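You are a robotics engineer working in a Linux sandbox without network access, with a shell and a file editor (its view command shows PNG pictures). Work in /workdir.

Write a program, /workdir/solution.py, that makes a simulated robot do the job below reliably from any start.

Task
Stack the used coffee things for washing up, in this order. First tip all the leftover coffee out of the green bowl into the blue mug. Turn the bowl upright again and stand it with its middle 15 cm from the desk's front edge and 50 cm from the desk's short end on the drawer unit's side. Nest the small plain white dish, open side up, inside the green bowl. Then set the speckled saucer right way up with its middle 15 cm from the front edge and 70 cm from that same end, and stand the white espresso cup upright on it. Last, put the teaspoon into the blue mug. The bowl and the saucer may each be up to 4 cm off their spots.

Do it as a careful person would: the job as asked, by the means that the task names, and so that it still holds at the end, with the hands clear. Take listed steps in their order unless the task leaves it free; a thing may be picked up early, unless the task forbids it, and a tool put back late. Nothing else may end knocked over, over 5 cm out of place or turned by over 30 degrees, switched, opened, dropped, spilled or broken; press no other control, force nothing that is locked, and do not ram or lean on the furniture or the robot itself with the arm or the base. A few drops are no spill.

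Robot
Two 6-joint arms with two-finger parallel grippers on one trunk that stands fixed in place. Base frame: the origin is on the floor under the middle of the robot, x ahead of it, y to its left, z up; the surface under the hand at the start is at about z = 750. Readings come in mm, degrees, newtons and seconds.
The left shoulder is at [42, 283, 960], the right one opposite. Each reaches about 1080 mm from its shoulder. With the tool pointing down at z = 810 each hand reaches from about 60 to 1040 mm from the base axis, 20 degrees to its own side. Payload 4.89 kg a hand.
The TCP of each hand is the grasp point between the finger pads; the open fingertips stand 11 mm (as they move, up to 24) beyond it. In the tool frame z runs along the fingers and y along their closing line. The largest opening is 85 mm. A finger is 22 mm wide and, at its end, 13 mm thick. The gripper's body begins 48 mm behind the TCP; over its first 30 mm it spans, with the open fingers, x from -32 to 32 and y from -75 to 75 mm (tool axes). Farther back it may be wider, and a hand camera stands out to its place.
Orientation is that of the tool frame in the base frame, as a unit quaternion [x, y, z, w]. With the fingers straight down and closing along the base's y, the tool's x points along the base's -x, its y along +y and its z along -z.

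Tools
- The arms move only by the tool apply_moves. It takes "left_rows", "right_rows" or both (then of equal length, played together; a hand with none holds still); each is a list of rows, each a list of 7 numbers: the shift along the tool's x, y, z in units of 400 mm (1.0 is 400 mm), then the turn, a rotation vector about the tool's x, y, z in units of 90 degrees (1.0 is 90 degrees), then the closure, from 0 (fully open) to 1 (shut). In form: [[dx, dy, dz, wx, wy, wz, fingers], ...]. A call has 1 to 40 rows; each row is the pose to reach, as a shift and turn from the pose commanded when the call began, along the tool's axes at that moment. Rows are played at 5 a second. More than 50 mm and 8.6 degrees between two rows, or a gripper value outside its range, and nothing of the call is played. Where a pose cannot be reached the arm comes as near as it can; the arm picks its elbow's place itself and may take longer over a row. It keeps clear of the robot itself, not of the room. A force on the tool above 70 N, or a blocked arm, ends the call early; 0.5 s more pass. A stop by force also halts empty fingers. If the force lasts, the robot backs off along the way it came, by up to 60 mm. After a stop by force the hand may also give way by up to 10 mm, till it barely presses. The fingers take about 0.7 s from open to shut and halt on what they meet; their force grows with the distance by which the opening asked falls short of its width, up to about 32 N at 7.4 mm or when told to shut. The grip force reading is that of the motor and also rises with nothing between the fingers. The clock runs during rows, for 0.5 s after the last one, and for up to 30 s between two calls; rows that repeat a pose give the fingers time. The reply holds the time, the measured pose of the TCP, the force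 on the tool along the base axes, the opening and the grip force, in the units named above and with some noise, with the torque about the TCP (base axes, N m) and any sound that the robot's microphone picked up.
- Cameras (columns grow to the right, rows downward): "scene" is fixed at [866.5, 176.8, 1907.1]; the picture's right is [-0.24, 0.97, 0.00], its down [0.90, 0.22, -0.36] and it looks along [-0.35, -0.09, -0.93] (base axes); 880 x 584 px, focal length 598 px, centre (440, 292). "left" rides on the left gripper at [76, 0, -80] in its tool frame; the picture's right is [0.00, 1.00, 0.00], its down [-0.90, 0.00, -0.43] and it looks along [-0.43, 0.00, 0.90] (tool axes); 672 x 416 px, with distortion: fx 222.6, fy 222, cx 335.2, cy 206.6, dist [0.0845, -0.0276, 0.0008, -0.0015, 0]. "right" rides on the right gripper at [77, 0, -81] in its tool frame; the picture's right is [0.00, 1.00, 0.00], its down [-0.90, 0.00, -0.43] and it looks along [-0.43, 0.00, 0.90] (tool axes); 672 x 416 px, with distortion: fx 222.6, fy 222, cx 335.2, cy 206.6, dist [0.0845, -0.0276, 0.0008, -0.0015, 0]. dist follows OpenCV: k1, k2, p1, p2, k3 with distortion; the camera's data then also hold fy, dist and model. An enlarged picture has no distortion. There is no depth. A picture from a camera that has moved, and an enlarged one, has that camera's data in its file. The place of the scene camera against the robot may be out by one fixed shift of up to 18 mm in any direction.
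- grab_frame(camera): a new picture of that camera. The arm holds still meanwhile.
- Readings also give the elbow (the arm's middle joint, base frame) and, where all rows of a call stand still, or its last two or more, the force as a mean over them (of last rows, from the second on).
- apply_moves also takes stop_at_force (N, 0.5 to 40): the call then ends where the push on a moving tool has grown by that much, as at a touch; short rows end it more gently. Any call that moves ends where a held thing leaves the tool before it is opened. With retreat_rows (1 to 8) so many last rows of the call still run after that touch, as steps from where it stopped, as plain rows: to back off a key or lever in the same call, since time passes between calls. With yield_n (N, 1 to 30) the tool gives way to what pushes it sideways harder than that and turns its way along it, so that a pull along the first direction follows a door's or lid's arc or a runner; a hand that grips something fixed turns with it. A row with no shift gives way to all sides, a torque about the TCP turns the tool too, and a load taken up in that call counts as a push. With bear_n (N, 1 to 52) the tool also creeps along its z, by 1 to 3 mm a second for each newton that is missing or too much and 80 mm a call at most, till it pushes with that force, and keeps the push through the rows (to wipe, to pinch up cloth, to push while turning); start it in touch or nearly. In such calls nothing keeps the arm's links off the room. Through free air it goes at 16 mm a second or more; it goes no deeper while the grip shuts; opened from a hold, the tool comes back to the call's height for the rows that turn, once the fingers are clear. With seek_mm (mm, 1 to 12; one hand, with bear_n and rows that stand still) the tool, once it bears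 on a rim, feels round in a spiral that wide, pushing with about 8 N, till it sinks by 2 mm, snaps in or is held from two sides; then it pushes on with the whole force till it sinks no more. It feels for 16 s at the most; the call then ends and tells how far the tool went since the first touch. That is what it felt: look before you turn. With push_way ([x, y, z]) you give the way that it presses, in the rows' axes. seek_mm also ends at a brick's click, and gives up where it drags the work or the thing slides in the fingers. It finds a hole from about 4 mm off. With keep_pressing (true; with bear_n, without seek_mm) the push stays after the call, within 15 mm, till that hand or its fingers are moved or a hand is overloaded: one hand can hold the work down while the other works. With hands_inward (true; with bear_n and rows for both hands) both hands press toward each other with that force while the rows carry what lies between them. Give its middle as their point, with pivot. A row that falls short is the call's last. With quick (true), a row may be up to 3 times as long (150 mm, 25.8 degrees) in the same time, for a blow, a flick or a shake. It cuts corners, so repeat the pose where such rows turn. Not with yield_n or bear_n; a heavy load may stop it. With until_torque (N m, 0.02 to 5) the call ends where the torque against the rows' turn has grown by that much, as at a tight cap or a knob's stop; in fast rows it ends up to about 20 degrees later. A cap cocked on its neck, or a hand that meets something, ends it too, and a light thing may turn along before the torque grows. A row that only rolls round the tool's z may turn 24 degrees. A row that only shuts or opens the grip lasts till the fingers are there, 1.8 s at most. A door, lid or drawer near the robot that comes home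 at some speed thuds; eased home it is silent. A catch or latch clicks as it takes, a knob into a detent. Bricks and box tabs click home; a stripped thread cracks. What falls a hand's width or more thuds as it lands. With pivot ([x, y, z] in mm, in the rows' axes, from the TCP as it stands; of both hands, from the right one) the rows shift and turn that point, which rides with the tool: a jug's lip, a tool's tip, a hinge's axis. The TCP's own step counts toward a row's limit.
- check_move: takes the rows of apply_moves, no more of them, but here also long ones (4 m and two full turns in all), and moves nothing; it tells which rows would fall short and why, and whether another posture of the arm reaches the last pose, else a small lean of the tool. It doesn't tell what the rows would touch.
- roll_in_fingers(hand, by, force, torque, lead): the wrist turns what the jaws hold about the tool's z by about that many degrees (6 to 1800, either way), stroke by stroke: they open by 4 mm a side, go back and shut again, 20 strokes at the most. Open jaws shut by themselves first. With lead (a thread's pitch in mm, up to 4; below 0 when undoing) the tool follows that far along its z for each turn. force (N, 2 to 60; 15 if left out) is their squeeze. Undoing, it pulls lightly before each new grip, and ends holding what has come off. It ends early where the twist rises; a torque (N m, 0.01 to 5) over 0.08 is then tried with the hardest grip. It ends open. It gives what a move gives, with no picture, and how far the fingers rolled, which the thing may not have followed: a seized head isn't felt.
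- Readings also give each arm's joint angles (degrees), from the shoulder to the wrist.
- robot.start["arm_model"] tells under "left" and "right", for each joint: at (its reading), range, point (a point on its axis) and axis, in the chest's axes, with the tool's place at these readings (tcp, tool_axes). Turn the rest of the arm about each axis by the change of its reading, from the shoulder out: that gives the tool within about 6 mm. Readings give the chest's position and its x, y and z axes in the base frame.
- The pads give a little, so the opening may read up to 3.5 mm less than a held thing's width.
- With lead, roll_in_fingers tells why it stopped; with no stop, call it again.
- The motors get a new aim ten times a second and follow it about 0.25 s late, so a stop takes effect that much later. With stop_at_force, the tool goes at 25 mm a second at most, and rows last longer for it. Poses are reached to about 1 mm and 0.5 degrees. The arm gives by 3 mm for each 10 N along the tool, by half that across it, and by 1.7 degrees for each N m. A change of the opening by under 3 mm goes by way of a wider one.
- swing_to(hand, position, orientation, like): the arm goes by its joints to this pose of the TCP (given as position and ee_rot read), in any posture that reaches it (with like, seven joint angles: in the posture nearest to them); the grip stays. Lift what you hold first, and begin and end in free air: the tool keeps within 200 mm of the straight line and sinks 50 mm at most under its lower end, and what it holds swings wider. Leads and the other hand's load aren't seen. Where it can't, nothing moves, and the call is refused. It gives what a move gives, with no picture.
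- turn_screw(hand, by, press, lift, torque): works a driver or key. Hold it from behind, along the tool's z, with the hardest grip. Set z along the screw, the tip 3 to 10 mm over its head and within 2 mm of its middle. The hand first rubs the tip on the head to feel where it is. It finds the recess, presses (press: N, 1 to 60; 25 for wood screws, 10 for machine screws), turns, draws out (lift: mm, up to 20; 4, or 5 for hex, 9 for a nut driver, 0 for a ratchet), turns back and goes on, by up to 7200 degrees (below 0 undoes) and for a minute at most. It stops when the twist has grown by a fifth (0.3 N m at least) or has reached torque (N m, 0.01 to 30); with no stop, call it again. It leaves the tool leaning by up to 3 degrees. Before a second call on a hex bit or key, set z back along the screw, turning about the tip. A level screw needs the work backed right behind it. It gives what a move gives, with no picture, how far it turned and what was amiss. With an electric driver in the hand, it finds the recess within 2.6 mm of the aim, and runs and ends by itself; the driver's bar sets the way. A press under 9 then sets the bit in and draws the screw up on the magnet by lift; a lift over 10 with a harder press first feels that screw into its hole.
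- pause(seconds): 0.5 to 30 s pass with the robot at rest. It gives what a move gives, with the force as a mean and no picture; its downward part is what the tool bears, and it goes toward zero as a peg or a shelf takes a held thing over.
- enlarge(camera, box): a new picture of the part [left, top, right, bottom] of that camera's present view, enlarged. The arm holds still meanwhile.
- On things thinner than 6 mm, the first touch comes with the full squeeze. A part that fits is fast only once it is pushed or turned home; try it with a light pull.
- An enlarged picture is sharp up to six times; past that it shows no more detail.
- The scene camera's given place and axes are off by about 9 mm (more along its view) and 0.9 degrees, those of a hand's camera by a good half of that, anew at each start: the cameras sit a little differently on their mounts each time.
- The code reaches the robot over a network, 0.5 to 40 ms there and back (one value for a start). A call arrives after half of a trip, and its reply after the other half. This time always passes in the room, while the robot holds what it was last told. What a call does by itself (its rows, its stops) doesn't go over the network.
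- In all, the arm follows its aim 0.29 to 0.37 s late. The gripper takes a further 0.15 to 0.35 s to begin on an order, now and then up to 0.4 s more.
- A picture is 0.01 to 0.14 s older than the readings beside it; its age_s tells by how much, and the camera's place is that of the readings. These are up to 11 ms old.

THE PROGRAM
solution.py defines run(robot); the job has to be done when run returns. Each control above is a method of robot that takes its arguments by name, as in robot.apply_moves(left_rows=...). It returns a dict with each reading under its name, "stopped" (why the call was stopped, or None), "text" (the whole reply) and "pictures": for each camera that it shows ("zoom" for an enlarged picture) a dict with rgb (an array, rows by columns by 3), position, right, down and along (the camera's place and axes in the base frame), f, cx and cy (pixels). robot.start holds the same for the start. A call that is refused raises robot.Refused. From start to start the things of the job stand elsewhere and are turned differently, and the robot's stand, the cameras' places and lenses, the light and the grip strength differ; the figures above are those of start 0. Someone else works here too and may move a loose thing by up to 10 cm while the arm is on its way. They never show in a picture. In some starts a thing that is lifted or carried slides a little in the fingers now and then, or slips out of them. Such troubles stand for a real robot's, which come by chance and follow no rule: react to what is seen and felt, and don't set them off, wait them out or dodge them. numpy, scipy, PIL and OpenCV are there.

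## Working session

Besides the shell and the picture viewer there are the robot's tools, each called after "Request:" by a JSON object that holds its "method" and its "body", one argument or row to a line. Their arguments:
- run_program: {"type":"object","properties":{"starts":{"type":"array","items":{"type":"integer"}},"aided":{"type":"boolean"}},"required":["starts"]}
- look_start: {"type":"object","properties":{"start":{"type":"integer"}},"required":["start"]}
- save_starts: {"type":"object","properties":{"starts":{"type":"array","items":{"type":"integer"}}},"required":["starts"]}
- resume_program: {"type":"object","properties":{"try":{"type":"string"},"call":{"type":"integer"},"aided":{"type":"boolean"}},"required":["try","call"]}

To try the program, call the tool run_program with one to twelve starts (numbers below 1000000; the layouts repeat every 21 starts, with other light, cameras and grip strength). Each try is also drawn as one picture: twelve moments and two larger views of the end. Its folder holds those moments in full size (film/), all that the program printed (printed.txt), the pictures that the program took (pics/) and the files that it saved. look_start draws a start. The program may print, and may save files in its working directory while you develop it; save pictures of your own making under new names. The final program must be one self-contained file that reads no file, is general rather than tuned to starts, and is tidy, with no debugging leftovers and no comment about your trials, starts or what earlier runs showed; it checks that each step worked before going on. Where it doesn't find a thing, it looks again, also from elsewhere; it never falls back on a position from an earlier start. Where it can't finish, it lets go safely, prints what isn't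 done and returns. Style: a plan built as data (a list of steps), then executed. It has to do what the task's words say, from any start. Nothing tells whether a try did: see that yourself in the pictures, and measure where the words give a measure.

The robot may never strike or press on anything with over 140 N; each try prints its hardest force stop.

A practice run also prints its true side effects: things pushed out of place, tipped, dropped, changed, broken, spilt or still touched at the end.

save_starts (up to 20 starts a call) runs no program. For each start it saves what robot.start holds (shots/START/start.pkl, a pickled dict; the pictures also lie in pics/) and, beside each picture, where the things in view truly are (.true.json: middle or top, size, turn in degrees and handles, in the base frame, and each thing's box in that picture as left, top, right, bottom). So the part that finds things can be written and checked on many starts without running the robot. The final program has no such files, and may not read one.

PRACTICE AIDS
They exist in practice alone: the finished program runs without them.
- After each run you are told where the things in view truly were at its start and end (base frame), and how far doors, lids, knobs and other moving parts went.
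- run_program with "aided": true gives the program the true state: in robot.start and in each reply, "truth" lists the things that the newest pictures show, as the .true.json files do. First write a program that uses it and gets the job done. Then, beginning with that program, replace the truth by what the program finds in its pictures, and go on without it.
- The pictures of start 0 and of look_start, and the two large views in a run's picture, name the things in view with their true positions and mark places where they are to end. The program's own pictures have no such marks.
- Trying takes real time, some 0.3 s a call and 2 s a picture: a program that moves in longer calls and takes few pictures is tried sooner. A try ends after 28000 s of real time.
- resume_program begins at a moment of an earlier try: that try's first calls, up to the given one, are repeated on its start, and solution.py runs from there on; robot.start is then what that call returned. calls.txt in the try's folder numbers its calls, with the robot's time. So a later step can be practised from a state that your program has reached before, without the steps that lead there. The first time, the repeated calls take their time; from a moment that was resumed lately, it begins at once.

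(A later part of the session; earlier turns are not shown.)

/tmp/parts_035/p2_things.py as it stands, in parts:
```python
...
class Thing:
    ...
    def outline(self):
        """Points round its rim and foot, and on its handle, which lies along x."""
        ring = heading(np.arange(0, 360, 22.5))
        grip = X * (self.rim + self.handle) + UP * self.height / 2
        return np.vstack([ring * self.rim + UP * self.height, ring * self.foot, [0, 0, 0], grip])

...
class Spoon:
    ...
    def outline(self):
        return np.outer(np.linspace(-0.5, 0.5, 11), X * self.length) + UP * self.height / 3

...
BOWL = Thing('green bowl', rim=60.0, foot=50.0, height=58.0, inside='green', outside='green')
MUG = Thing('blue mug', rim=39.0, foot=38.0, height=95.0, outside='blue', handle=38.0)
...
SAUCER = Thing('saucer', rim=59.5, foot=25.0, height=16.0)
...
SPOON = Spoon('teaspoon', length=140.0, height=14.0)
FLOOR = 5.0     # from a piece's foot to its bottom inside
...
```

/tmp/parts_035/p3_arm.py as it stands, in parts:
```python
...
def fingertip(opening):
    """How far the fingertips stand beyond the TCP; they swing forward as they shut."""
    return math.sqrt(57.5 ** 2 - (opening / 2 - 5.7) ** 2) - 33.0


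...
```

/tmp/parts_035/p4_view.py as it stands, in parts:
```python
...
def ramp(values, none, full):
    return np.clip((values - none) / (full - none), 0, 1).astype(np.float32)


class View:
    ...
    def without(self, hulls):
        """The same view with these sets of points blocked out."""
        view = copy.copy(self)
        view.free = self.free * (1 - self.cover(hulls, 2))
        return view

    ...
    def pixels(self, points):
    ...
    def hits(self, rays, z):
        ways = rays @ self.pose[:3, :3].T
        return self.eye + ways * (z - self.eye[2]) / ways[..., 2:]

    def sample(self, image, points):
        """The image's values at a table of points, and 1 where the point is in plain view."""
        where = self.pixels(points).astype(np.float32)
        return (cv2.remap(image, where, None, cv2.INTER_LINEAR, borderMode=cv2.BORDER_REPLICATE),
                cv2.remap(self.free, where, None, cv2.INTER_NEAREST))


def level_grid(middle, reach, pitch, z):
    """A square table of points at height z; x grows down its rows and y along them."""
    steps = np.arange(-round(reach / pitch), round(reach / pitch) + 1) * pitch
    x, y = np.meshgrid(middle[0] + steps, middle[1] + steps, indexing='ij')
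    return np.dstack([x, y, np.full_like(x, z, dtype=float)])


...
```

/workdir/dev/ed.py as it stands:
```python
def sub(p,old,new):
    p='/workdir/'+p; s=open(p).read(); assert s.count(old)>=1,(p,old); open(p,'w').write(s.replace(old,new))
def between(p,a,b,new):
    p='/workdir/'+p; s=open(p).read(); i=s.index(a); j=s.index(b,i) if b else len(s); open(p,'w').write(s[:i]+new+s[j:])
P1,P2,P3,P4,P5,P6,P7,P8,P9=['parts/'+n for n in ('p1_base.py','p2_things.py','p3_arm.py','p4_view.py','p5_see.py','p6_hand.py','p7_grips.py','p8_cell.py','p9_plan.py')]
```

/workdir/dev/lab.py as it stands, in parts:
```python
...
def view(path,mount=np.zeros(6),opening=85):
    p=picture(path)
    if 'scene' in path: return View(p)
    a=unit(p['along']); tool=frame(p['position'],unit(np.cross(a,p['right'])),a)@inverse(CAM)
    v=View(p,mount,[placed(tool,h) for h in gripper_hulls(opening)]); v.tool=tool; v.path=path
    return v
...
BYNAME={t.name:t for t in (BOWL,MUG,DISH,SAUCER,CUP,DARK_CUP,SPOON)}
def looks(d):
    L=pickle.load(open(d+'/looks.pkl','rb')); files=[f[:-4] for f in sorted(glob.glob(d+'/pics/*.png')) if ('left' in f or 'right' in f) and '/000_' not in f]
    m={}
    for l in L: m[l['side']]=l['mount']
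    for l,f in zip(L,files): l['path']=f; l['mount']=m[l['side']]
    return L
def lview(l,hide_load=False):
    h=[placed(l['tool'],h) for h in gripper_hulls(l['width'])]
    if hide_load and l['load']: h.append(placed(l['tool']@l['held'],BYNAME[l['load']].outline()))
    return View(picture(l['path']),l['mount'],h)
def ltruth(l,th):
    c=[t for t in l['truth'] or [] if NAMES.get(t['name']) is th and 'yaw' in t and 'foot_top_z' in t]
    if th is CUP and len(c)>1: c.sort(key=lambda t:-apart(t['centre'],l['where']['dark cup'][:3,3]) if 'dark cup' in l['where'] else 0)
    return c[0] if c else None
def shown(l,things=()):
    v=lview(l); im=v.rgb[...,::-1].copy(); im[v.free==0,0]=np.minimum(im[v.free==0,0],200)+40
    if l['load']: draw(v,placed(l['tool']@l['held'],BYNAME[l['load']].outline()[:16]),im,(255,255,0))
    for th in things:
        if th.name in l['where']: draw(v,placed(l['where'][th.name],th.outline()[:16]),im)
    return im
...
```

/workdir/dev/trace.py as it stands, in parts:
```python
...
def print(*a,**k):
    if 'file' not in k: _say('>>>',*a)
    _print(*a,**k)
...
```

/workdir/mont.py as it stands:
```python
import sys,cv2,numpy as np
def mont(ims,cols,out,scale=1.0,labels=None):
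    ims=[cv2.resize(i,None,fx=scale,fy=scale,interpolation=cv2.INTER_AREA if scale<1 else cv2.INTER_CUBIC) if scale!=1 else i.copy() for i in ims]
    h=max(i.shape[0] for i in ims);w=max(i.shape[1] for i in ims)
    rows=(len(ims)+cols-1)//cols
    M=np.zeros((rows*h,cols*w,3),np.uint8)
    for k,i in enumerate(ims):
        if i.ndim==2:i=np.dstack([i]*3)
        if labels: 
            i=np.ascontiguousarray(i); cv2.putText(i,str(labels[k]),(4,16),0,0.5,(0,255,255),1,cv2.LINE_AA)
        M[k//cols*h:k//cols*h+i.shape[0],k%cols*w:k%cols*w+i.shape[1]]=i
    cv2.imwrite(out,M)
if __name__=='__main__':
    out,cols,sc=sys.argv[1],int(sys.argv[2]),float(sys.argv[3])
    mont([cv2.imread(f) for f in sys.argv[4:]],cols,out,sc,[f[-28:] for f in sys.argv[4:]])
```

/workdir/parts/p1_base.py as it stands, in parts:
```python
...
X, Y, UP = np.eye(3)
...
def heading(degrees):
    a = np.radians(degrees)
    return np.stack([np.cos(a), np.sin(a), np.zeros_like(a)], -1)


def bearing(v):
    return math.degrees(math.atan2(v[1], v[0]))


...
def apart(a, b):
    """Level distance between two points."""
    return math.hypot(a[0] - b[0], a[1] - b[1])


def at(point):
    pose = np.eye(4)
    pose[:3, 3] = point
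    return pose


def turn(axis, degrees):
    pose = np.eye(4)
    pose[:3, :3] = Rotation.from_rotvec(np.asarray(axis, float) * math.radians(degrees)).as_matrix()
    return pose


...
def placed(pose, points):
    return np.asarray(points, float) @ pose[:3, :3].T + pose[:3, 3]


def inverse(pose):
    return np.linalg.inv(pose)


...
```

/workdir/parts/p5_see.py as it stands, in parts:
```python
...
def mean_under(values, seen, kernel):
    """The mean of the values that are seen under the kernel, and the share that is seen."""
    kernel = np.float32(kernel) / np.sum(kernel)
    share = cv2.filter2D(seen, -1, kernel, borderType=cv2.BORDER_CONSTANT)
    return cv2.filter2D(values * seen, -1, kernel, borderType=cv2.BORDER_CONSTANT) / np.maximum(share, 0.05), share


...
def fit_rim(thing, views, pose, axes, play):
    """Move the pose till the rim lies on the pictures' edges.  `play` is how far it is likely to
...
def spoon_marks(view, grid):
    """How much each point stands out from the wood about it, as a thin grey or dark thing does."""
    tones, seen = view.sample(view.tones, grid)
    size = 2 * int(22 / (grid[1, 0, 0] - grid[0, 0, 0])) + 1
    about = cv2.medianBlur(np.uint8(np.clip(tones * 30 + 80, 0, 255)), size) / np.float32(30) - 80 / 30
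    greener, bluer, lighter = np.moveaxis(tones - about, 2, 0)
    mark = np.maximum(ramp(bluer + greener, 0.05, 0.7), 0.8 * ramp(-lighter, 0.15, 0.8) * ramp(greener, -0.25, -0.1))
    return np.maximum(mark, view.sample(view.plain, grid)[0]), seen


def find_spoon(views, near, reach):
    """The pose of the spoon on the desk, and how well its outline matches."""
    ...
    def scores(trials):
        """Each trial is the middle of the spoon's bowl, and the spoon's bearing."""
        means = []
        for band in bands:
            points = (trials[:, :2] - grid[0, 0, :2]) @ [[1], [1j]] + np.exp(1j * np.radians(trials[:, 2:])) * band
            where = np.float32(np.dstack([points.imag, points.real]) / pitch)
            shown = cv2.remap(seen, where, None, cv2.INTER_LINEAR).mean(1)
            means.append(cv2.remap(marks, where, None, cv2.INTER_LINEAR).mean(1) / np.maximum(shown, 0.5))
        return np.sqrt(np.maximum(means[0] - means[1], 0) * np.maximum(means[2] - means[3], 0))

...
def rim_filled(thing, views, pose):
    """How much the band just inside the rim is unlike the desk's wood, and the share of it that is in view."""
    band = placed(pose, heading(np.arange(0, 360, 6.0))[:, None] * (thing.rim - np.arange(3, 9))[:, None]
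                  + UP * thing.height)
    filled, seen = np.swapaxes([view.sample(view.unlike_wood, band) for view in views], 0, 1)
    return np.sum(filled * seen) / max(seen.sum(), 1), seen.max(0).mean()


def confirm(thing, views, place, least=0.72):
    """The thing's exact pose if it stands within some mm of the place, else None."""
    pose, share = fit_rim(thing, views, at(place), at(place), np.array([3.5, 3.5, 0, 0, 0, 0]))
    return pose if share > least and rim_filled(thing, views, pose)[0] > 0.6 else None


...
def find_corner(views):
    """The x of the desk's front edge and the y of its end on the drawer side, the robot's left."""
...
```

View /workdir/v/a.png

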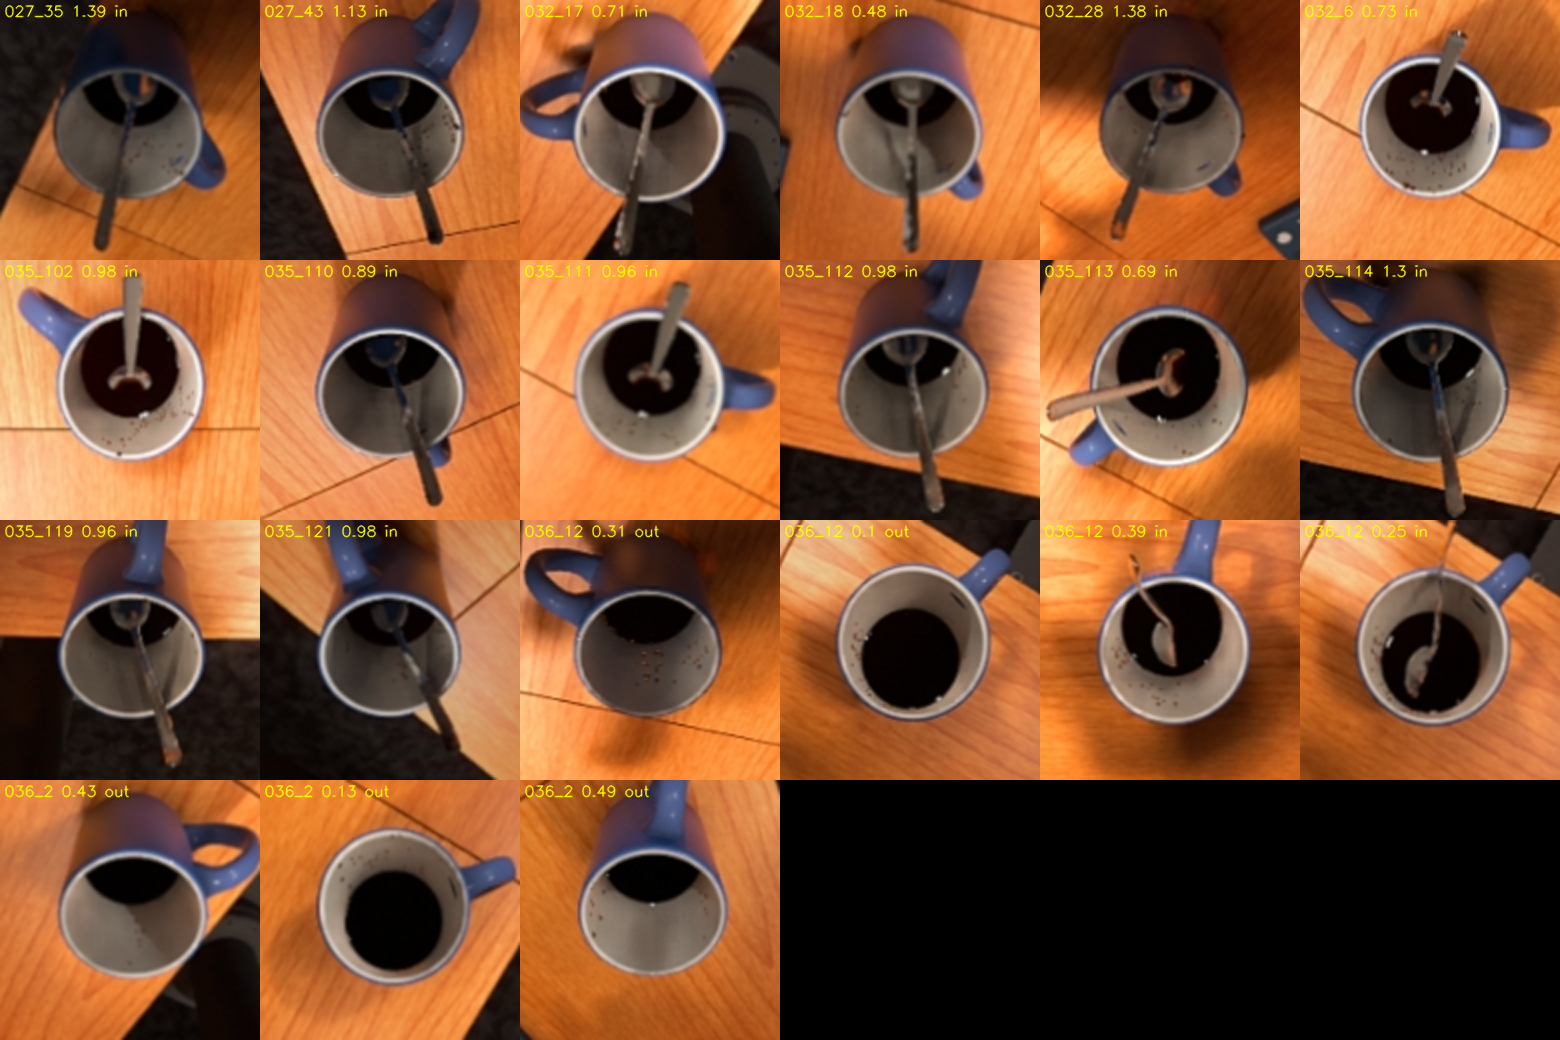

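```bash
cd /workdir && python - <<'E'
exec(open('/workdir/dev/ed.py').read())
between(P5,'def is_empty(','def find_corner(','''def bottom_tones(thing, view, pose, level):
    """The tones of what is in plain view of the thing's bottom, or of a pool that high in it."""
    eye = placed(inverse(pose), view.eye)
    bottom = level_grid([0, 0], thing.foot, 1.5, level)
    at_rim = bottom + (eye - bottom) * (thing.height - level) / (eye[2] - level)
    tones, seen = view.sample(view.tones, placed(pose, bottom))
    return tones[(seen > 0) & (np.linalg.norm(bottom[..., :2], axis=-1) < thing.foot - 12)
                 & (np.linalg.norm(at_rim[..., :2], axis=-1) < thing.rim - 7)]


def is_empty(bowl, view, pose):
    """True if the bowl's bottom shows no pool that is darker and browner than its wall."""
    eye = placed(inverse(pose), view.eye)
    far_wall = heading(bearing(-eye) + np.arange(-60, 61, 5.0)[None]) * (bowl.rim - 6) + UP * (bowl.height - 14)
    wall = np.median(view.sample(view.tones, placed(pose, far_wall))[0][0], 0)
    greener, _, lighter = (bottom_tones(bowl, view, pose, FLOOR + 2) - wall).T
    return len(lighter) > 0 and np.mean((lighter < -0.45) & (greener < -0.18)) < 0.2


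def shows_spoon(mug, view, pose):
    """True if something breaks the even dark of the coffee in the mug."""
    light = bottom_tones(mug, view, pose, 18)[:, 2]
    return len(light) > 100 and np.mean(light > np.quantile(light, 0.2) + 0.5) > 0.06


''')
E
cat > dev/t27.py <<'E'
exec(open('/workdir/dev/lab.py').read())
for f in sorted(glob.glob('runs/*/trace.txt')):
    d=os.path.dirname(f)
    idx=[(int(l.split()[-1]),l.split()[2]) for l in open(f) if 'spoon_in' in l]
    if not idx: continue
    L=looks(d)
    for i,s in idx:
        l=L[i]; v=lview(l); p=l['where']['blue mug']; t=ltruth(l,SPOON)
        light=bottom_tones(MUG,v,p,18)[:,2]
        print(d[5:],'in' if t and t['centre'][2]>790 else 'out',len(light),[round(float(np.mean(light>np.quantile(light,.2)+k)),2) for k in (.3,.5,.8)], 'mug',confirm(MUG,[v],p[:3,3]) is not None)
E
python dev/t27.py
cat > dev/t28.py <<'E'
# true and false spoon scores
exec(open('/workdir/dev/lab.py').read())
def masked(l,views,extra=[]):
    h=[placed(p,BYNAME[n].outline()) for n,p in l['where'].items() if n!='teaspoon']+extra
    return [v.without(h) for v in views]
for d in sys.argv[1:]:
    L=looks(d); out=[]
    t=[ltruth(l,SPOON) for l in L[:8]]; t=[a for a in t if a][0]; tp=at([*t['centre'][:2],750])@turn(UP,t['yaw'])
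    hull=[placed(tp,np.array(list(itertools.product((-75,75),(-20,20),(0,14)))))]
    c=L[8]['corner']; mid=np.array([c[0]+380,c[1]-720,750])
    for name,idx in (('all',range(1,7)),('r',range(1,4)),('l',range(4,7))):
        vs=[lview(L[i]) for i in idx]
        p,s=find_spoon(masked(L[7],vs),mid,430); q,f=find_spoon(masked(L[7],vs,hull),mid,430)
        out.append('%s %.2f%s/%.2f(%d,%d)'%(name,s,'' if apart(p[:3,3],tp[:3,3])<10 else '!',f,q[0,3]-c[0],c[1]-q[1,3]))
    print(d[5:],*out,flush=True)
E
python dev/t28.py runs/035_start10* runs/035_start11[0-2] & python dev/t28.py runs/035_start11[349] runs/036_start12; wait
```

```text
027_start35 in 383 [0.61, 0.57, 0.54] mug True
027_start43 in 417 [0.61, 0.59, 0.54] mug True
032_start17 in 431 [0.61, 0.59, 0.55] mug True
032_start18 in 373 [0.65, 0.61, 0.57] mug True
032_start28 in 378 [0.73, 0.7, 0.67] mug True
032_start6 in 923 [0.26, 0.24, 0.21] mug True
035_start102 in 949 [0.34, 0.32, 0.29] mug True
035_start110 in 395 [0.59, 0.57, 0.52] mug True
035_start111 in 941 [0.37, 0.34, 0.31] mug True
035_start112 in 381 [0.61, 0.58, 0.54] mug True
035_start113 in 949 [0.32, 0.3, 0.26] mug True
035_start114 in 455 [0.54, 0.53, 0.44] mug True
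035_start119 in 359 [0.67, 0.65, 0.6] mug True
035_start121 in 354 [0.67, 0.64, 0.59] mug True
036_start12 out 352 [0.0, 0.0, 0.0] mug True
036_start12 out 949 [0.0, 0.0, 0.0] mug True
036_start12 in 932 [0.34, 0.32, 0.29] mug True
036_start12 in 949 [0.34, 0.32, 0.29] mug True
036_start2 out 344 [0.0, 0.0, 0.0] mug True
036_start2 out 949 [0.0, 0.0, 0.0] mug True
036_start2 out 353 [0.0, 0.0, 0.0] mug True
035_start113 all 0.72/0.53(661,708) r 0.83/0.57(662,772) l 0.68/0.57(660,708)
035_start102 all 0.82/0.55(660,774) r 0.77/0.56(660,707) l 0.86/0.60(661,775)
035_start114 all 0.85/0.54(659,707) r 0.85/0.56(659,707) l 0.85/0.61(658,790)
035_start110 all 0.84/0.52(660,706) r 0.91/0.52(660,707) l 0.82/0.63(731,1121)
035_start111 all 0.74/0.52(661,708) r 0.67/0.53(661,746) l 0.79/0.58(660,704)
035_start119 all 0.88/0.51(692,650) r 0.90/0.54(661,708) l 0.89/0.58(658,704)
035_start112 all 0.84/0.52(660,709) r 0.78/0.53(661,710) l 0.91/0.58(659,708)
036_start12 all 0.69/0.53(697,653) r 0.64/0.55(698,653) l 0.72/0.61(658,783)
```

```bash
cd /workdir && python - <<'E'
exec(open('/workdir/dev/ed.py').read())
sub(P5,"np.quantile(light, 0.2) + 0.5) > 0.06","np.quantile(light, 0.2) + 0.5) > 0.1")
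sub(P5,'''    return np.maximum(mark, view.sample(view.plain, grid)[0]), seen
''','''    wood = mean_under(1 - view.sample(view.unlike_wood, grid)[0], seen, np.ones((2 * size + 1,) * 2))[0]
    return np.maximum(mark, view.sample(view.plain, grid)[0]) * ramp(wood, 0.35, 0.6), seen
''')
E
python dev/t28.py runs/035_start10* runs/035_start11[0-2] & python dev/t28.py runs/035_start11[349] runs/036_start12; wait
cat > dev/t29.py <<'E'
exec(open('/workdir/dev/lab.py').read())
L=looks('runs/036_start12')
for i in range(51,65):
    l=L[i]; v=lview(l).without([placed(p,BYNAME[n].outline()) for n,p in l['where'].items() if n!='teaspoon'])
    c=l['corner']; p,s=find_spoon([v],v.hits(UP,750),250); print(i,round(float(s),2),(p[0,3]-c[0]).round(),(c[1]-p[1,3]).round())
E
python dev/t29.py
```

```text
035_start113 all 0.72/0.53(661,708) r 0.83/0.57(662,772) l 0.68/0.57(660,708)
035_start102 all 0.82/0.55(660,774) r 0.77/0.56(660,707) l 0.86/0.60(661,775)
035_start110 all 0.84/0.52(660,778) r 0.91/0.52(660,707) l 0.82/0.63(731,1121)
035_start114 all 0.85/0.54(659,707) r 0.85/0.56(659,707) l 0.85/0.62(658,790)
035_start111 all 0.74/0.52(661,708) r 0.67/0.52(661,742) l 0.79/0.58(660,704)
035_start119 all 0.88/0.52(659,738) r 0.90/0.54(661,708) l 0.89/0.58(658,704)
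035_start112 all 0.84/0.52(660,709) r 0.78/0.53(689,834) l 0.91/0.58(659,708)
036_start12 all 0.69/0.53(660,776) r 0.64/0.55(698,653) l 0.72/0.62(659,785)
51 0.38 290.0 873.0
52 0.44 -5.0 777.0
53 0.63 -12.0 495.0
54 0.66 -11.0 530.0
55 0.22 -4.0 666.0
56 0.23 -5.0 494.0
57 0.57 -9.0 266.0
58 0.34 -25.0 793.0
59 0.33 184.0 759.0
60 0.21 -7.0 427.0
61 0.5 296.0 173.0
62 0.83 504.0 566.0
63 0.73 508.0 567.0
64 0.87 510.0 568.0
```

```bash
cd /workdir && python - <<'E'
exec(open('/workdir/dev/ed.py').read())
sub(P5,'''    wood = mean_under(1 - view.sample(view.unlike_wood, grid)[0], seen, np.ones((2 * size + 1,) * 2))[0]
    return np.maximum(mark, view.sample(view.plain, grid)[0]) * ramp(wood, 0.35, 0.6), seen
''','''    return np.maximum(mark, view.sample(view.plain, grid)[0]), seen
''')
sub(P5,"np.maximum(means[0] - means[1], 0) * np.maximum(means[2] - means[3], 0)","np.maximum(means[0] - 2 * means[1], 0) * np.maximum(means[2] - 2 * means[3], 0)")
E
python dev/t28.py runs/035_start10* runs/035_start11[0-2] & python dev/t28.py runs/035_start11[349] runs/036_start12; wait; python dev/t29.py | tr '\n' ';'
```

```text
035_start102 all 0.79/0.34(698,651) r 0.73/0.37(698,650) l 0.84/0.39(660,775)
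035_start113 all 0.61/0.36(698,650) r 0.74/0.35(694,650) l 0.55/0.37(698,651)
035_start110 all 0.77/0.33(697,649) r 0.85/0.33(698,649) l 0.76/0.46(723,1114)
035_start114 all 0.81/0.36(658,700) r 0.83/0.38(659,706) l 0.80/0.40(658,790)
035_start111 all 0.70/0.35(660,706) r 0.60/0.36(699,652) l 0.76/0.41(660,704)
035_start119 all 0.82/0.36(697,650) r 0.85/0.38(697,649) l 0.84/0.39(658,704)
035_start112 all 0.75/0.35(698,653) r 0.67/0.35(698,653) l 0.86/0.38(699,652)
036_start12 all 0.62/0.39(697,653) r 0.54/0.43(698,653) l 0.68/0.40(658,705)
51 0.39 67.0 850.0;52 0.15 345.0 815.0;53 0.17 -20.0 455.0;54 0.38 -8.0 509.0;55 0.08 23.0 425.0;56 0.36 308.0 374.0;57 0.53 -111.0 631.0;58 0.0 -88.0 577.0;59 0.28 242.0 758.0;60 0.0 -71.0 628.0;61 0.2 251.0 542.0;62 0.79 505.0 566.0;63 0.68 509.0 568.0;64 0.8 510.0 568.0;
```

```bash
cd /workdir && cat > dev/t30.py <<'E'
# spoon scores in close looks: true, and best false with the spoon masked
exec(open('/workdir/dev/lab.py').read())
for f in sorted(glob.glob('runs/03[2-6]*/trace.txt'))+glob.glob('runs/027*/trace.txt'):
    d=os.path.dirname(f); idx=[int(l.split()[4]) for l in open(f) if 'find teaspoon' in l and 'None' not in l]
    if not idx: continue
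    L=looks(d); out=[]
    for i in idx:
        l=L[i]; t=ltruth(l,SPOON)
        if i<8 or not t or t['centre'][2]>770: continue
        tp=at([*t['centre'][:2],750])@turn(UP,t['yaw']); h=[placed(p,BYNAME[n].outline()) for n,p in l['where'].items() if n!='teaspoon']
        hull=[placed(tp,np.array(list(itertools.product((-75,75),(-20,20),(0,14)))))]
        v=lview(l); p,s=find_spoon([v.without(h)],tp[:3,3],130); q,fs=find_spoon([v.without(h+hull)],tp[:3,3],200)
        out.append('%.2f/%.2f e%s'%(s,fs,(p[:2,3]-tp[:2,3]).round().tolist()))
    if out: print(d[5:],*out)
E
python dev/t30.py; sed -n '/340.5 find teaspoon/,/363.1/p' runs/036_start12/trace.txt | cut -c1-150
```

```text
032_start17 0.92/0.46 e[2.0, -3.0]
032_start18 0.94/0.43 e[0.0, -1.0]
032_start28 0.93/0.37 e[0.0, 1.0]
032_start6 0.83/0.50 e[3.0, -1.0]
035_start102 0.82/0.50 e[3.0, -1.0]
035_start110 0.92/0.50 e[-1.0, -0.0]
035_start111 0.84/0.55 e[3.0, -0.0]
035_start112 0.94/0.44 e[0.0, 2.0]
035_start113 0.86/0.48 e[-1.0, -0.0]
035_start114 0.92/0.12 e[1.0, -1.0]
035_start119 0.86/0.33 e[3.0, -0.0]
035_start121 0.94/0.36 e[-1.0, -1.0]
036_start12 0.77/0.51 e[6.0, 0.0] 0.00/0.00 e[-274.0, -226.0] 0.01/0.14 e[-216.0, 169.0] 0.18/0.05 e[-199.0, -145.0] 0.00/0.10 e[-216.0, 165.0] 0.68/0.41 e[3.0, 1.0] 0.80/0.34 e[5.0, 1.0]
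036_start2 0.75/0.41 e[2.0, -1.0] 0.76/0.19 e[4.0, 3.0] 0.80/0.18 e[3.0, 3.0]
027_start43 0.92/0.44 e[-0.0, -0.0]
027_start35 0.95/0.69 e[-1.0, 1.0]
027_start28 0.94/0.35 e[0.0, 1.0]
 340.5 find teaspoon look 46 0.9s ([887.9, 83.4, 750.0], -25) err [4.9, 0.4] yaw -1 tilt 0
 343.3     l apply 6 [860.0, 95.0, 791.0] w 23.4 ff 0.1 F [-0.1, -0.4, -0.3] 
 345.3     l apply 8 [861.0, 96.0, 776.0] w 23.4 ff 0.0 F [1.1, -0.2, 0.6] stopped in row 7 (left hand): the force on the tool changed by as much as w
 346.1     l apply 1 [860.0, 96.0, 777.0] w 23.4 ff 0.1 F [0.2, -0.4, 0.4] 
 347.3     l apply 1 [861.0, 97.0, 777.0] w 7.7 ff 23.9 F [0.8, 0.0, 0.7] 
 348.9     l apply 5 [860.0, 96.0, 801.0] w 7.7 ff 23.8 F [-0.2, -0.3, 0.1] 
 348.9 >>> put the teaspoon into the blue mug: forced
 350.5     l pause 0 [860.0, 96.0, 801.0] w 7.7 ff 24.4 F [-0.6, 0.0, -0.9] 
 353.2     l apply 11 [763.0, 49.0, 804.0] w 0.1 ff 19.4 F [-0.6, 0.7, 0.1] stopped in row 9 (left hand): the held thing left the tool; the commanded 
 353.2 >>> not yet done: put the teaspoon into the blue mug
 358.6     l apply 23 [440.0, -296.0, 960.0] w 0.1 ff 19.1 F [0.6, 0.4, 0.1] 
 359.8     l apply 1 [439.0, -296.0, 960.0] w 24.0 ff 0.1 F [-0.3, -0.1, 0.2] 
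 359.8 >>> put the teaspoon into the blue mug: the teaspoon is not in the fingers
 363.1     l apply 5 [432.0, -246.0, 999.0] w 24.0 ff 0.1 F [0.2, 0.2, 0.2] 
```

```bash
cd /workdir && cat > dev/t31.py <<'E'
# base as seen from the over pose
exec(open('/workdir/dev/lab.py').read())
ims=[];lab=[]
for f in sorted(glob.glob('runs/03[2-6]*/trace.txt')):
    d=os.path.dirname(f); L=looks(d); out=[]
    for i,l in enumerate(L):
        base={'white dish':BOWL,'espresso cup':SAUCER}.get(l['load'])
        if not base or base.name not in l['where']: continue
        p=l['where'][base.name]
        if apart((l['tool']@l['held'])[:3,3],p[:3,3])>12: continue
        v=lview(l).without([placed(l['tool']@l['held'],BYNAME[l['load']].outline())]); t=ltruth(l,base)
        q,share=fit_rim(base,[v],p,p,np.array([3.5,3.5,0,0,0,0])); fl,seen=rim_filled(base,[v],q)
        out.append('%d %s sh %.2f fill %.2f seen %.2f d %.0f true %s|'%(i,base.name[:5],share,fl,seen,apart(q[:3,3],p[:3,3]),t and round(apart(t['centre'],p[:3,3]))))
        if len(ims)<6 or share<0.7: ims.append(shown(l,[base])); lab.append(d[5:]+' %d'%i)
    print(d[5:],*out)
mont(ims[:12],3,'v/a.png',0.75,lab)
E
python dev/t31.py
```

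```text
032_start17 17 green sh 1.00 fill 0.95 seen 0.54 d 1 true 1| 26 sauce sh 1.00 fill 0.99 seen 0.61 d 1 true 1|
032_start18 17 green sh 1.00 fill 0.90 seen 0.56 d 0 true 1| 26 sauce sh 1.00 fill 1.00 seen 0.76 d 1 true 1|
032_start28 17 green sh 1.00 fill 0.95 seen 0.31 d 0 true 1| 26 sauce sh 1.00 fill 1.00 seen 0.75 d 1 true 1|
032_start6 17 green sh 1.00 fill 0.94 seen 0.56 d 1 true 2| 26 sauce sh 1.00 fill 1.00 seen 0.47 d 0 true 0|
035_start102 17 green sh 0.00 fill 0.00 seen 0.00 d 0 true 1| 26 sauce sh 1.00 fill 1.00 seen 0.31 d 1 true 1|
035_start110 23 green sh 1.00 fill 0.92 seen 0.52 d 0 true 2| 32 sauce sh 1.00 fill 1.00 seen 0.37 d 1 true 1|
035_start111 16 green sh 1.00 fill 1.00 seen 0.83 d 1 true 1| 17 green sh 1.00 fill 1.00 seen 0.58 d 0 true 1| 26 sauce sh 1.00 fill 1.00 seen 0.35 d 1 true 1|
035_start112 21 green sh 1.00 fill 0.99 seen 0.33 d 1 true 2| 30 sauce sh 1.00 fill 1.00 seen 0.80 d 1 true 1|
035_start113 17 green sh 1.00 fill 1.00 seen 0.18 d 1 true 2| 26 sauce sh 1.00 fill 1.00 seen 0.78 d 1 true 2|
035_start114 17 green sh 0.00 fill 1.00 seen 0.06 d 0 true 2| 26 sauce sh 1.00 fill 1.00 seen 0.77 d 1 true 1|
035_start119 17 green sh 1.00 fill 0.89 seen 0.31 d 1 true 2| 26 sauce sh 1.00 fill 1.00 seen 0.76 d 1 true 3|
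035_start121 17 green sh 1.00 fill 1.00 seen 0.57 d 0 true 2| 26 sauce sh 1.00 fill 1.00 seen 0.37 d 0 true 2|
036_start12 21 green sh 1.00 fill 0.91 seen 0.32 d 1 true 2| 44 sauce sh 1.00 fill 0.99 seen 0.64 d 1 true 2|
036_start2 21 green sh 0.46 fill 0.01 seen 0.54 d 9 true 75| 40 green sh 1.00 fill 0.86 seen 0.41 d 2 true 3| 63 sauce sh 1.00 fill 0.99 seen 0.73 d 1 true 2|
```

View /workdir/v/a.png

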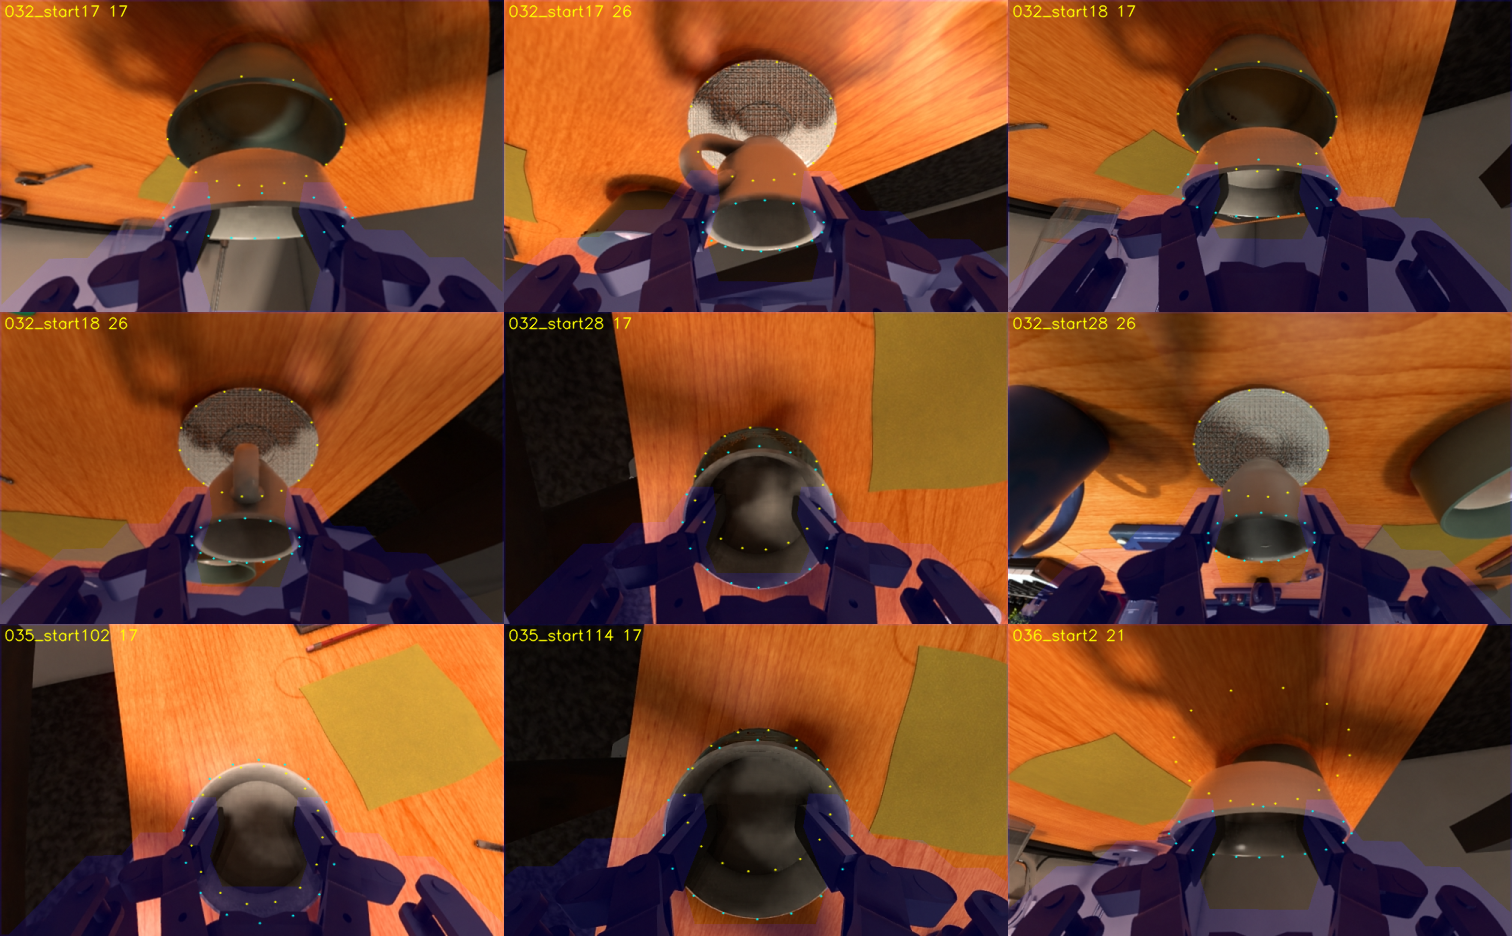

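```bash
cd /workdir && cat > dev/t32.py <<'E'
exec(open('/workdir/dev/lab.py').read())
from collections import defaultdict
S=defaultdict(list)
for f in sorted(glob.glob('runs/03[2-6]*/trace.txt')):
    d=os.path.dirname(f); L=looks(d)
    for i,l in enumerate(L):
        if l['load'] not in ('green bowl','white dish','espresso cup'): continue
        th=BYNAME[l['load']]; pinch=l['tool']@at(UP*(fingertip(l['width'])-10))
        q,share=fit_rim(th,[lview(l)],l['tool']@l['held'],pinch,np.array([2,0.8,3,1.2,4,0.3]))
        S[th.name].append(round(float(share),2))
        if share<0.8: print(d,i,th.name,share,l['width'])
for k,v in S.items(): print(k,len(v),sorted(v)[:12])
E
python dev/t32.py; cat dev/t26.py | head -30; cat dev/all14.sh; cat dev/t14.py
```

```text
runs/032_start17 15 white dish 0.2903225806451613 65.3
runs/032_start17 16 white dish 0.3870967741935484 65.6
runs/032_start17 17 white dish 0.36666666666666664 65.6
runs/032_start18 15 white dish 0.34375 65.8
runs/032_start18 16 white dish 0.6666666666666666 65.8
runs/032_start6 15 white dish 0.2903225806451613 66.2
runs/032_start6 16 white dish 0.3548387096774194 66.2
runs/032_start6 17 white dish 0.2903225806451613 66.8
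runs/035_start110 12 green bowl 0.7045454545454546 0.1
runs/035_start110 22 white dish 0.6666666666666666 67.2
runs/035_start111 15 white dish 0.2857142857142857 64.8
runs/035_start111 16 white dish 0.3103448275862069 65.3
runs/035_start111 17 white dish 0.3103448275862069 65.9
runs/035_start112 12 green bowl 0.45454545454545453 0.0
runs/035_start112 28 espresso cup 0.3404255319148936 61.4
runs/035_start112 29 espresso cup 0.5 61.4
runs/035_start113 24 espresso cup 0.32558139534883723 59.9
runs/035_start113 25 espresso cup 0.3181818181818182 59.9
runs/035_start113 26 espresso cup 0.26666666666666666 59.9
runs/035_start119 24 espresso cup 0.2765957446808511 61.3
runs/035_start119 25 espresso cup 0.2978723404255319 61.3
runs/035_start119 26 espresso cup 0.2978723404255319 61.3
runs/036_start12 38 espresso cup 0.45652173913043476 60.5
runs/036_start12 39 espresso cup 0.4 60.5
runs/036_start2 20 white dish 0.3548387096774194 66.1
runs/036_start2 21 white dish 0.2903225806451613 66.1
runs/036_start2 57 espresso cup 0.17391304347826086 61.1
runs/036_start2 58 espresso cup 0.17777777777777778 61.1
green bowl 92 [0.45, 0.7, 0.88, 0.88, 0.95, 0.98, 0.98, 0.98, 0.98, 1.0, 1.0, 1.0]
white dish 49 [0.29, 0.29, 0.29, 0.29, 0.29, 0.31, 0.31, 0.34, 0.35, 0.35, 0.37, 0.39]
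espresso cup 46 [0.17, 0.18, 0.27, 0.28, 0.3, 0.3, 0.32, 0.33, 0.34, 0.4, 0.46, 0.5]
exec(open('/workdir/dev/lab.py').read())
for d in sorted(glob.glob('runs/*')):
    if not os.path.exists(d+'/looks.pkl') or not os.path.exists(d+'/trace.txt'): continue
    try: L=looks(d)
    except Exception as e: continue
    last={}; tr=[(float(m[1]),m[2],np.array(eval(m[3]))) for m in (re.match(r'\s*([\d.]+)\s+([lr]) apply \d+ (\[.*?\])',l) for l in open(d+'/trace.txt')) if m]
    for i,l in enumerate(L):
        for th in (BOWL,MUG,DISH,SAUCER,CUP,SPOON):
            t=ltruth(l,th)
            if l['load']==th.name: last.pop(th,None); continue
            if not t or (th is CUP and ('dark cup' not in l['where'] or apart(t['centre'],l['where']['dark cup'][:3,3])<20)): continue
            c=np.array(t['centre'])
            if th in last and apart(c,last[th][1])>20:
                t0,c0,y0=last[th]
                print(d[5:],th.name,'%.0f..%.0f'%(t0,l['t']),(c-c0).round().astype(int),'yaw',round(wrapped(t['yaw']-y0)),'load',l['load'],'dist',[int(np.linalg.norm(p-c0)) for tt,s,p in tr if t0-0.2<=tt<=l['t']][:8])
            last[th]=(l['t'],c,t['yaw'])
cd /workdir; (python dev/t14.py 0 1 2 3 4 5 6 7 8 9 10 > v/1.txt & python dev/t14.py 11 12 13 14 15 16 17 18 19 20 > v/2.txt; wait); cat v/1.txt v/2.txt | cut -c1-200
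# plans the whole job on a kinematic stand-in, with true places instead of pictures
exec(open('/workdir/dev/lab.py').read()); sys.path.insert(0,'/workdir/dev'); import fake
exec(compile(''.join(open(f).read() for f in sorted(glob.glob('/workdir/parts/p[7-9]*.py'))),'job','exec'))
vs=survey('runs/011_start4'); T4,c4=truth(4); mid=np.array([c4[0]+380,c4[1]-720,DESK_Z]); T4[DARK_CUP]=find(DARK_CUP,vs,at(mid),430); CL=find_clutter(vs,c4,T4)
def go(n,change=None):
    f=fake.Fake(n); T,c=truth(n); d=np.r_[c-c4,0]; T[DARK_CUP]=at(d)@T4[DARK_CUP]; out=[]
    if change: change(T)
    class C(Cell):
        def survey(s,a):
            s.call('pause',seconds=0); s.left.travel(raised(s.rest(s.left),30*a)); s.corner=c
            for h in (s.right,s.left): s.tour(h,35*a)
            s.where=dict(T); s.seen=set(T); s.clutter=CL+[*d,0,0]
        def notice(s,th,*a): s.seen.add(th); return True
        def glance(s,h,th): s.seen.add(th); return True
        def check_hold(s,*a): pass
        def choose_grip(s,th,*a):
            r=Cell0.choose_grip(s,th,*a); out.append('%s:%s%d/%d'%(th.name.split()[-1],r[0].side[0],[g is r[1] for g in GRIPS[th]].index(True),r[2])); return r
    Hand.look=Hand.snap=lambda *a:None
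    def follow(s,path,pace,touch=None):
        if touch and pace is CREEP and not s.load and s.opening>20: F0(s,raised(path,6.5),pace); return True
        if touch and s.load and s.load is not SPOON: path=raised(path,8)
        r=F0(s,path,pace); f.st[s.side+'_width']=s.cell.readings[s.side+'_width']=np.mean(s.grip.widths) if s.load else s.opening; return r
    Hand.follow=follow; globals()['Cell']=C; globals()['print']=lambda *a:out.append(str(a[0])) if not str(a[0]).startswith('done') else 0
    globals()['is_empty']=globals()['spoon_in']=lambda *a:True
    t=time.time(); run(f); P0(n,'%ds %dcalls cpu %d'%(f.st['t'],f.calls,time.time()-t),*out,flush=True)
Cell0,F0,P0=Cell,Hand.follow,print
if __name__=='__main__':
    for n in map(int,sys.argv[1:]): go(n)
```

```bash
cd /workdir && cat > dev/t33.py <<'E'
exec(open('/workdir/dev/lab.py').read())
ims=[];lab=[]
for d,i in (('032_start17',15),('032_start6',16),('035_start111',15),('035_start113',24),('035_start119',25),('036_start2',57)):
    l=looks('runs/'+d)[i]; th=BYNAME[l['load']]; v=lview(l); im=v.rgb[...,::-1].copy()
    t=ltruth(l,th); p=l['tool']@l['held']
    im[v.free==0,0]=np.minimum(im[v.free==0,0],200)+40
    im=cv2.resize(im,None,fx=2,fy=2,interpolation=cv2.INTER_CUBIC)
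    for u in v.pixels(placed(p,th.outline()[:32])): cv2.circle(im,(int(u[0]*2+1),int(u[1]*2+1)),2,(255,255,0),-1)
    ims.append(im[250:750,370:970]); lab.append(d+' %d eye %s'%(i,placed(inverse(p),v.eye).round()))
    print(d,t and (placed(p,UP*th.height/2)-t['centre']).round(),t and t['tilt'])
mont(ims,3,'v/a.png',0.85,lab)
E
python dev/t33.py
```

```text
032_start17 [-0.  1. -1.] 2
032_start6 [ 0.  1. -2.] 2
035_start111 [ 0.  0. -1.] 2
035_start113 [ 9. 10.  1.] 0
035_start119 [-4. 12. -0.] 0
036_start2 [14. -1.  0.] 0
```

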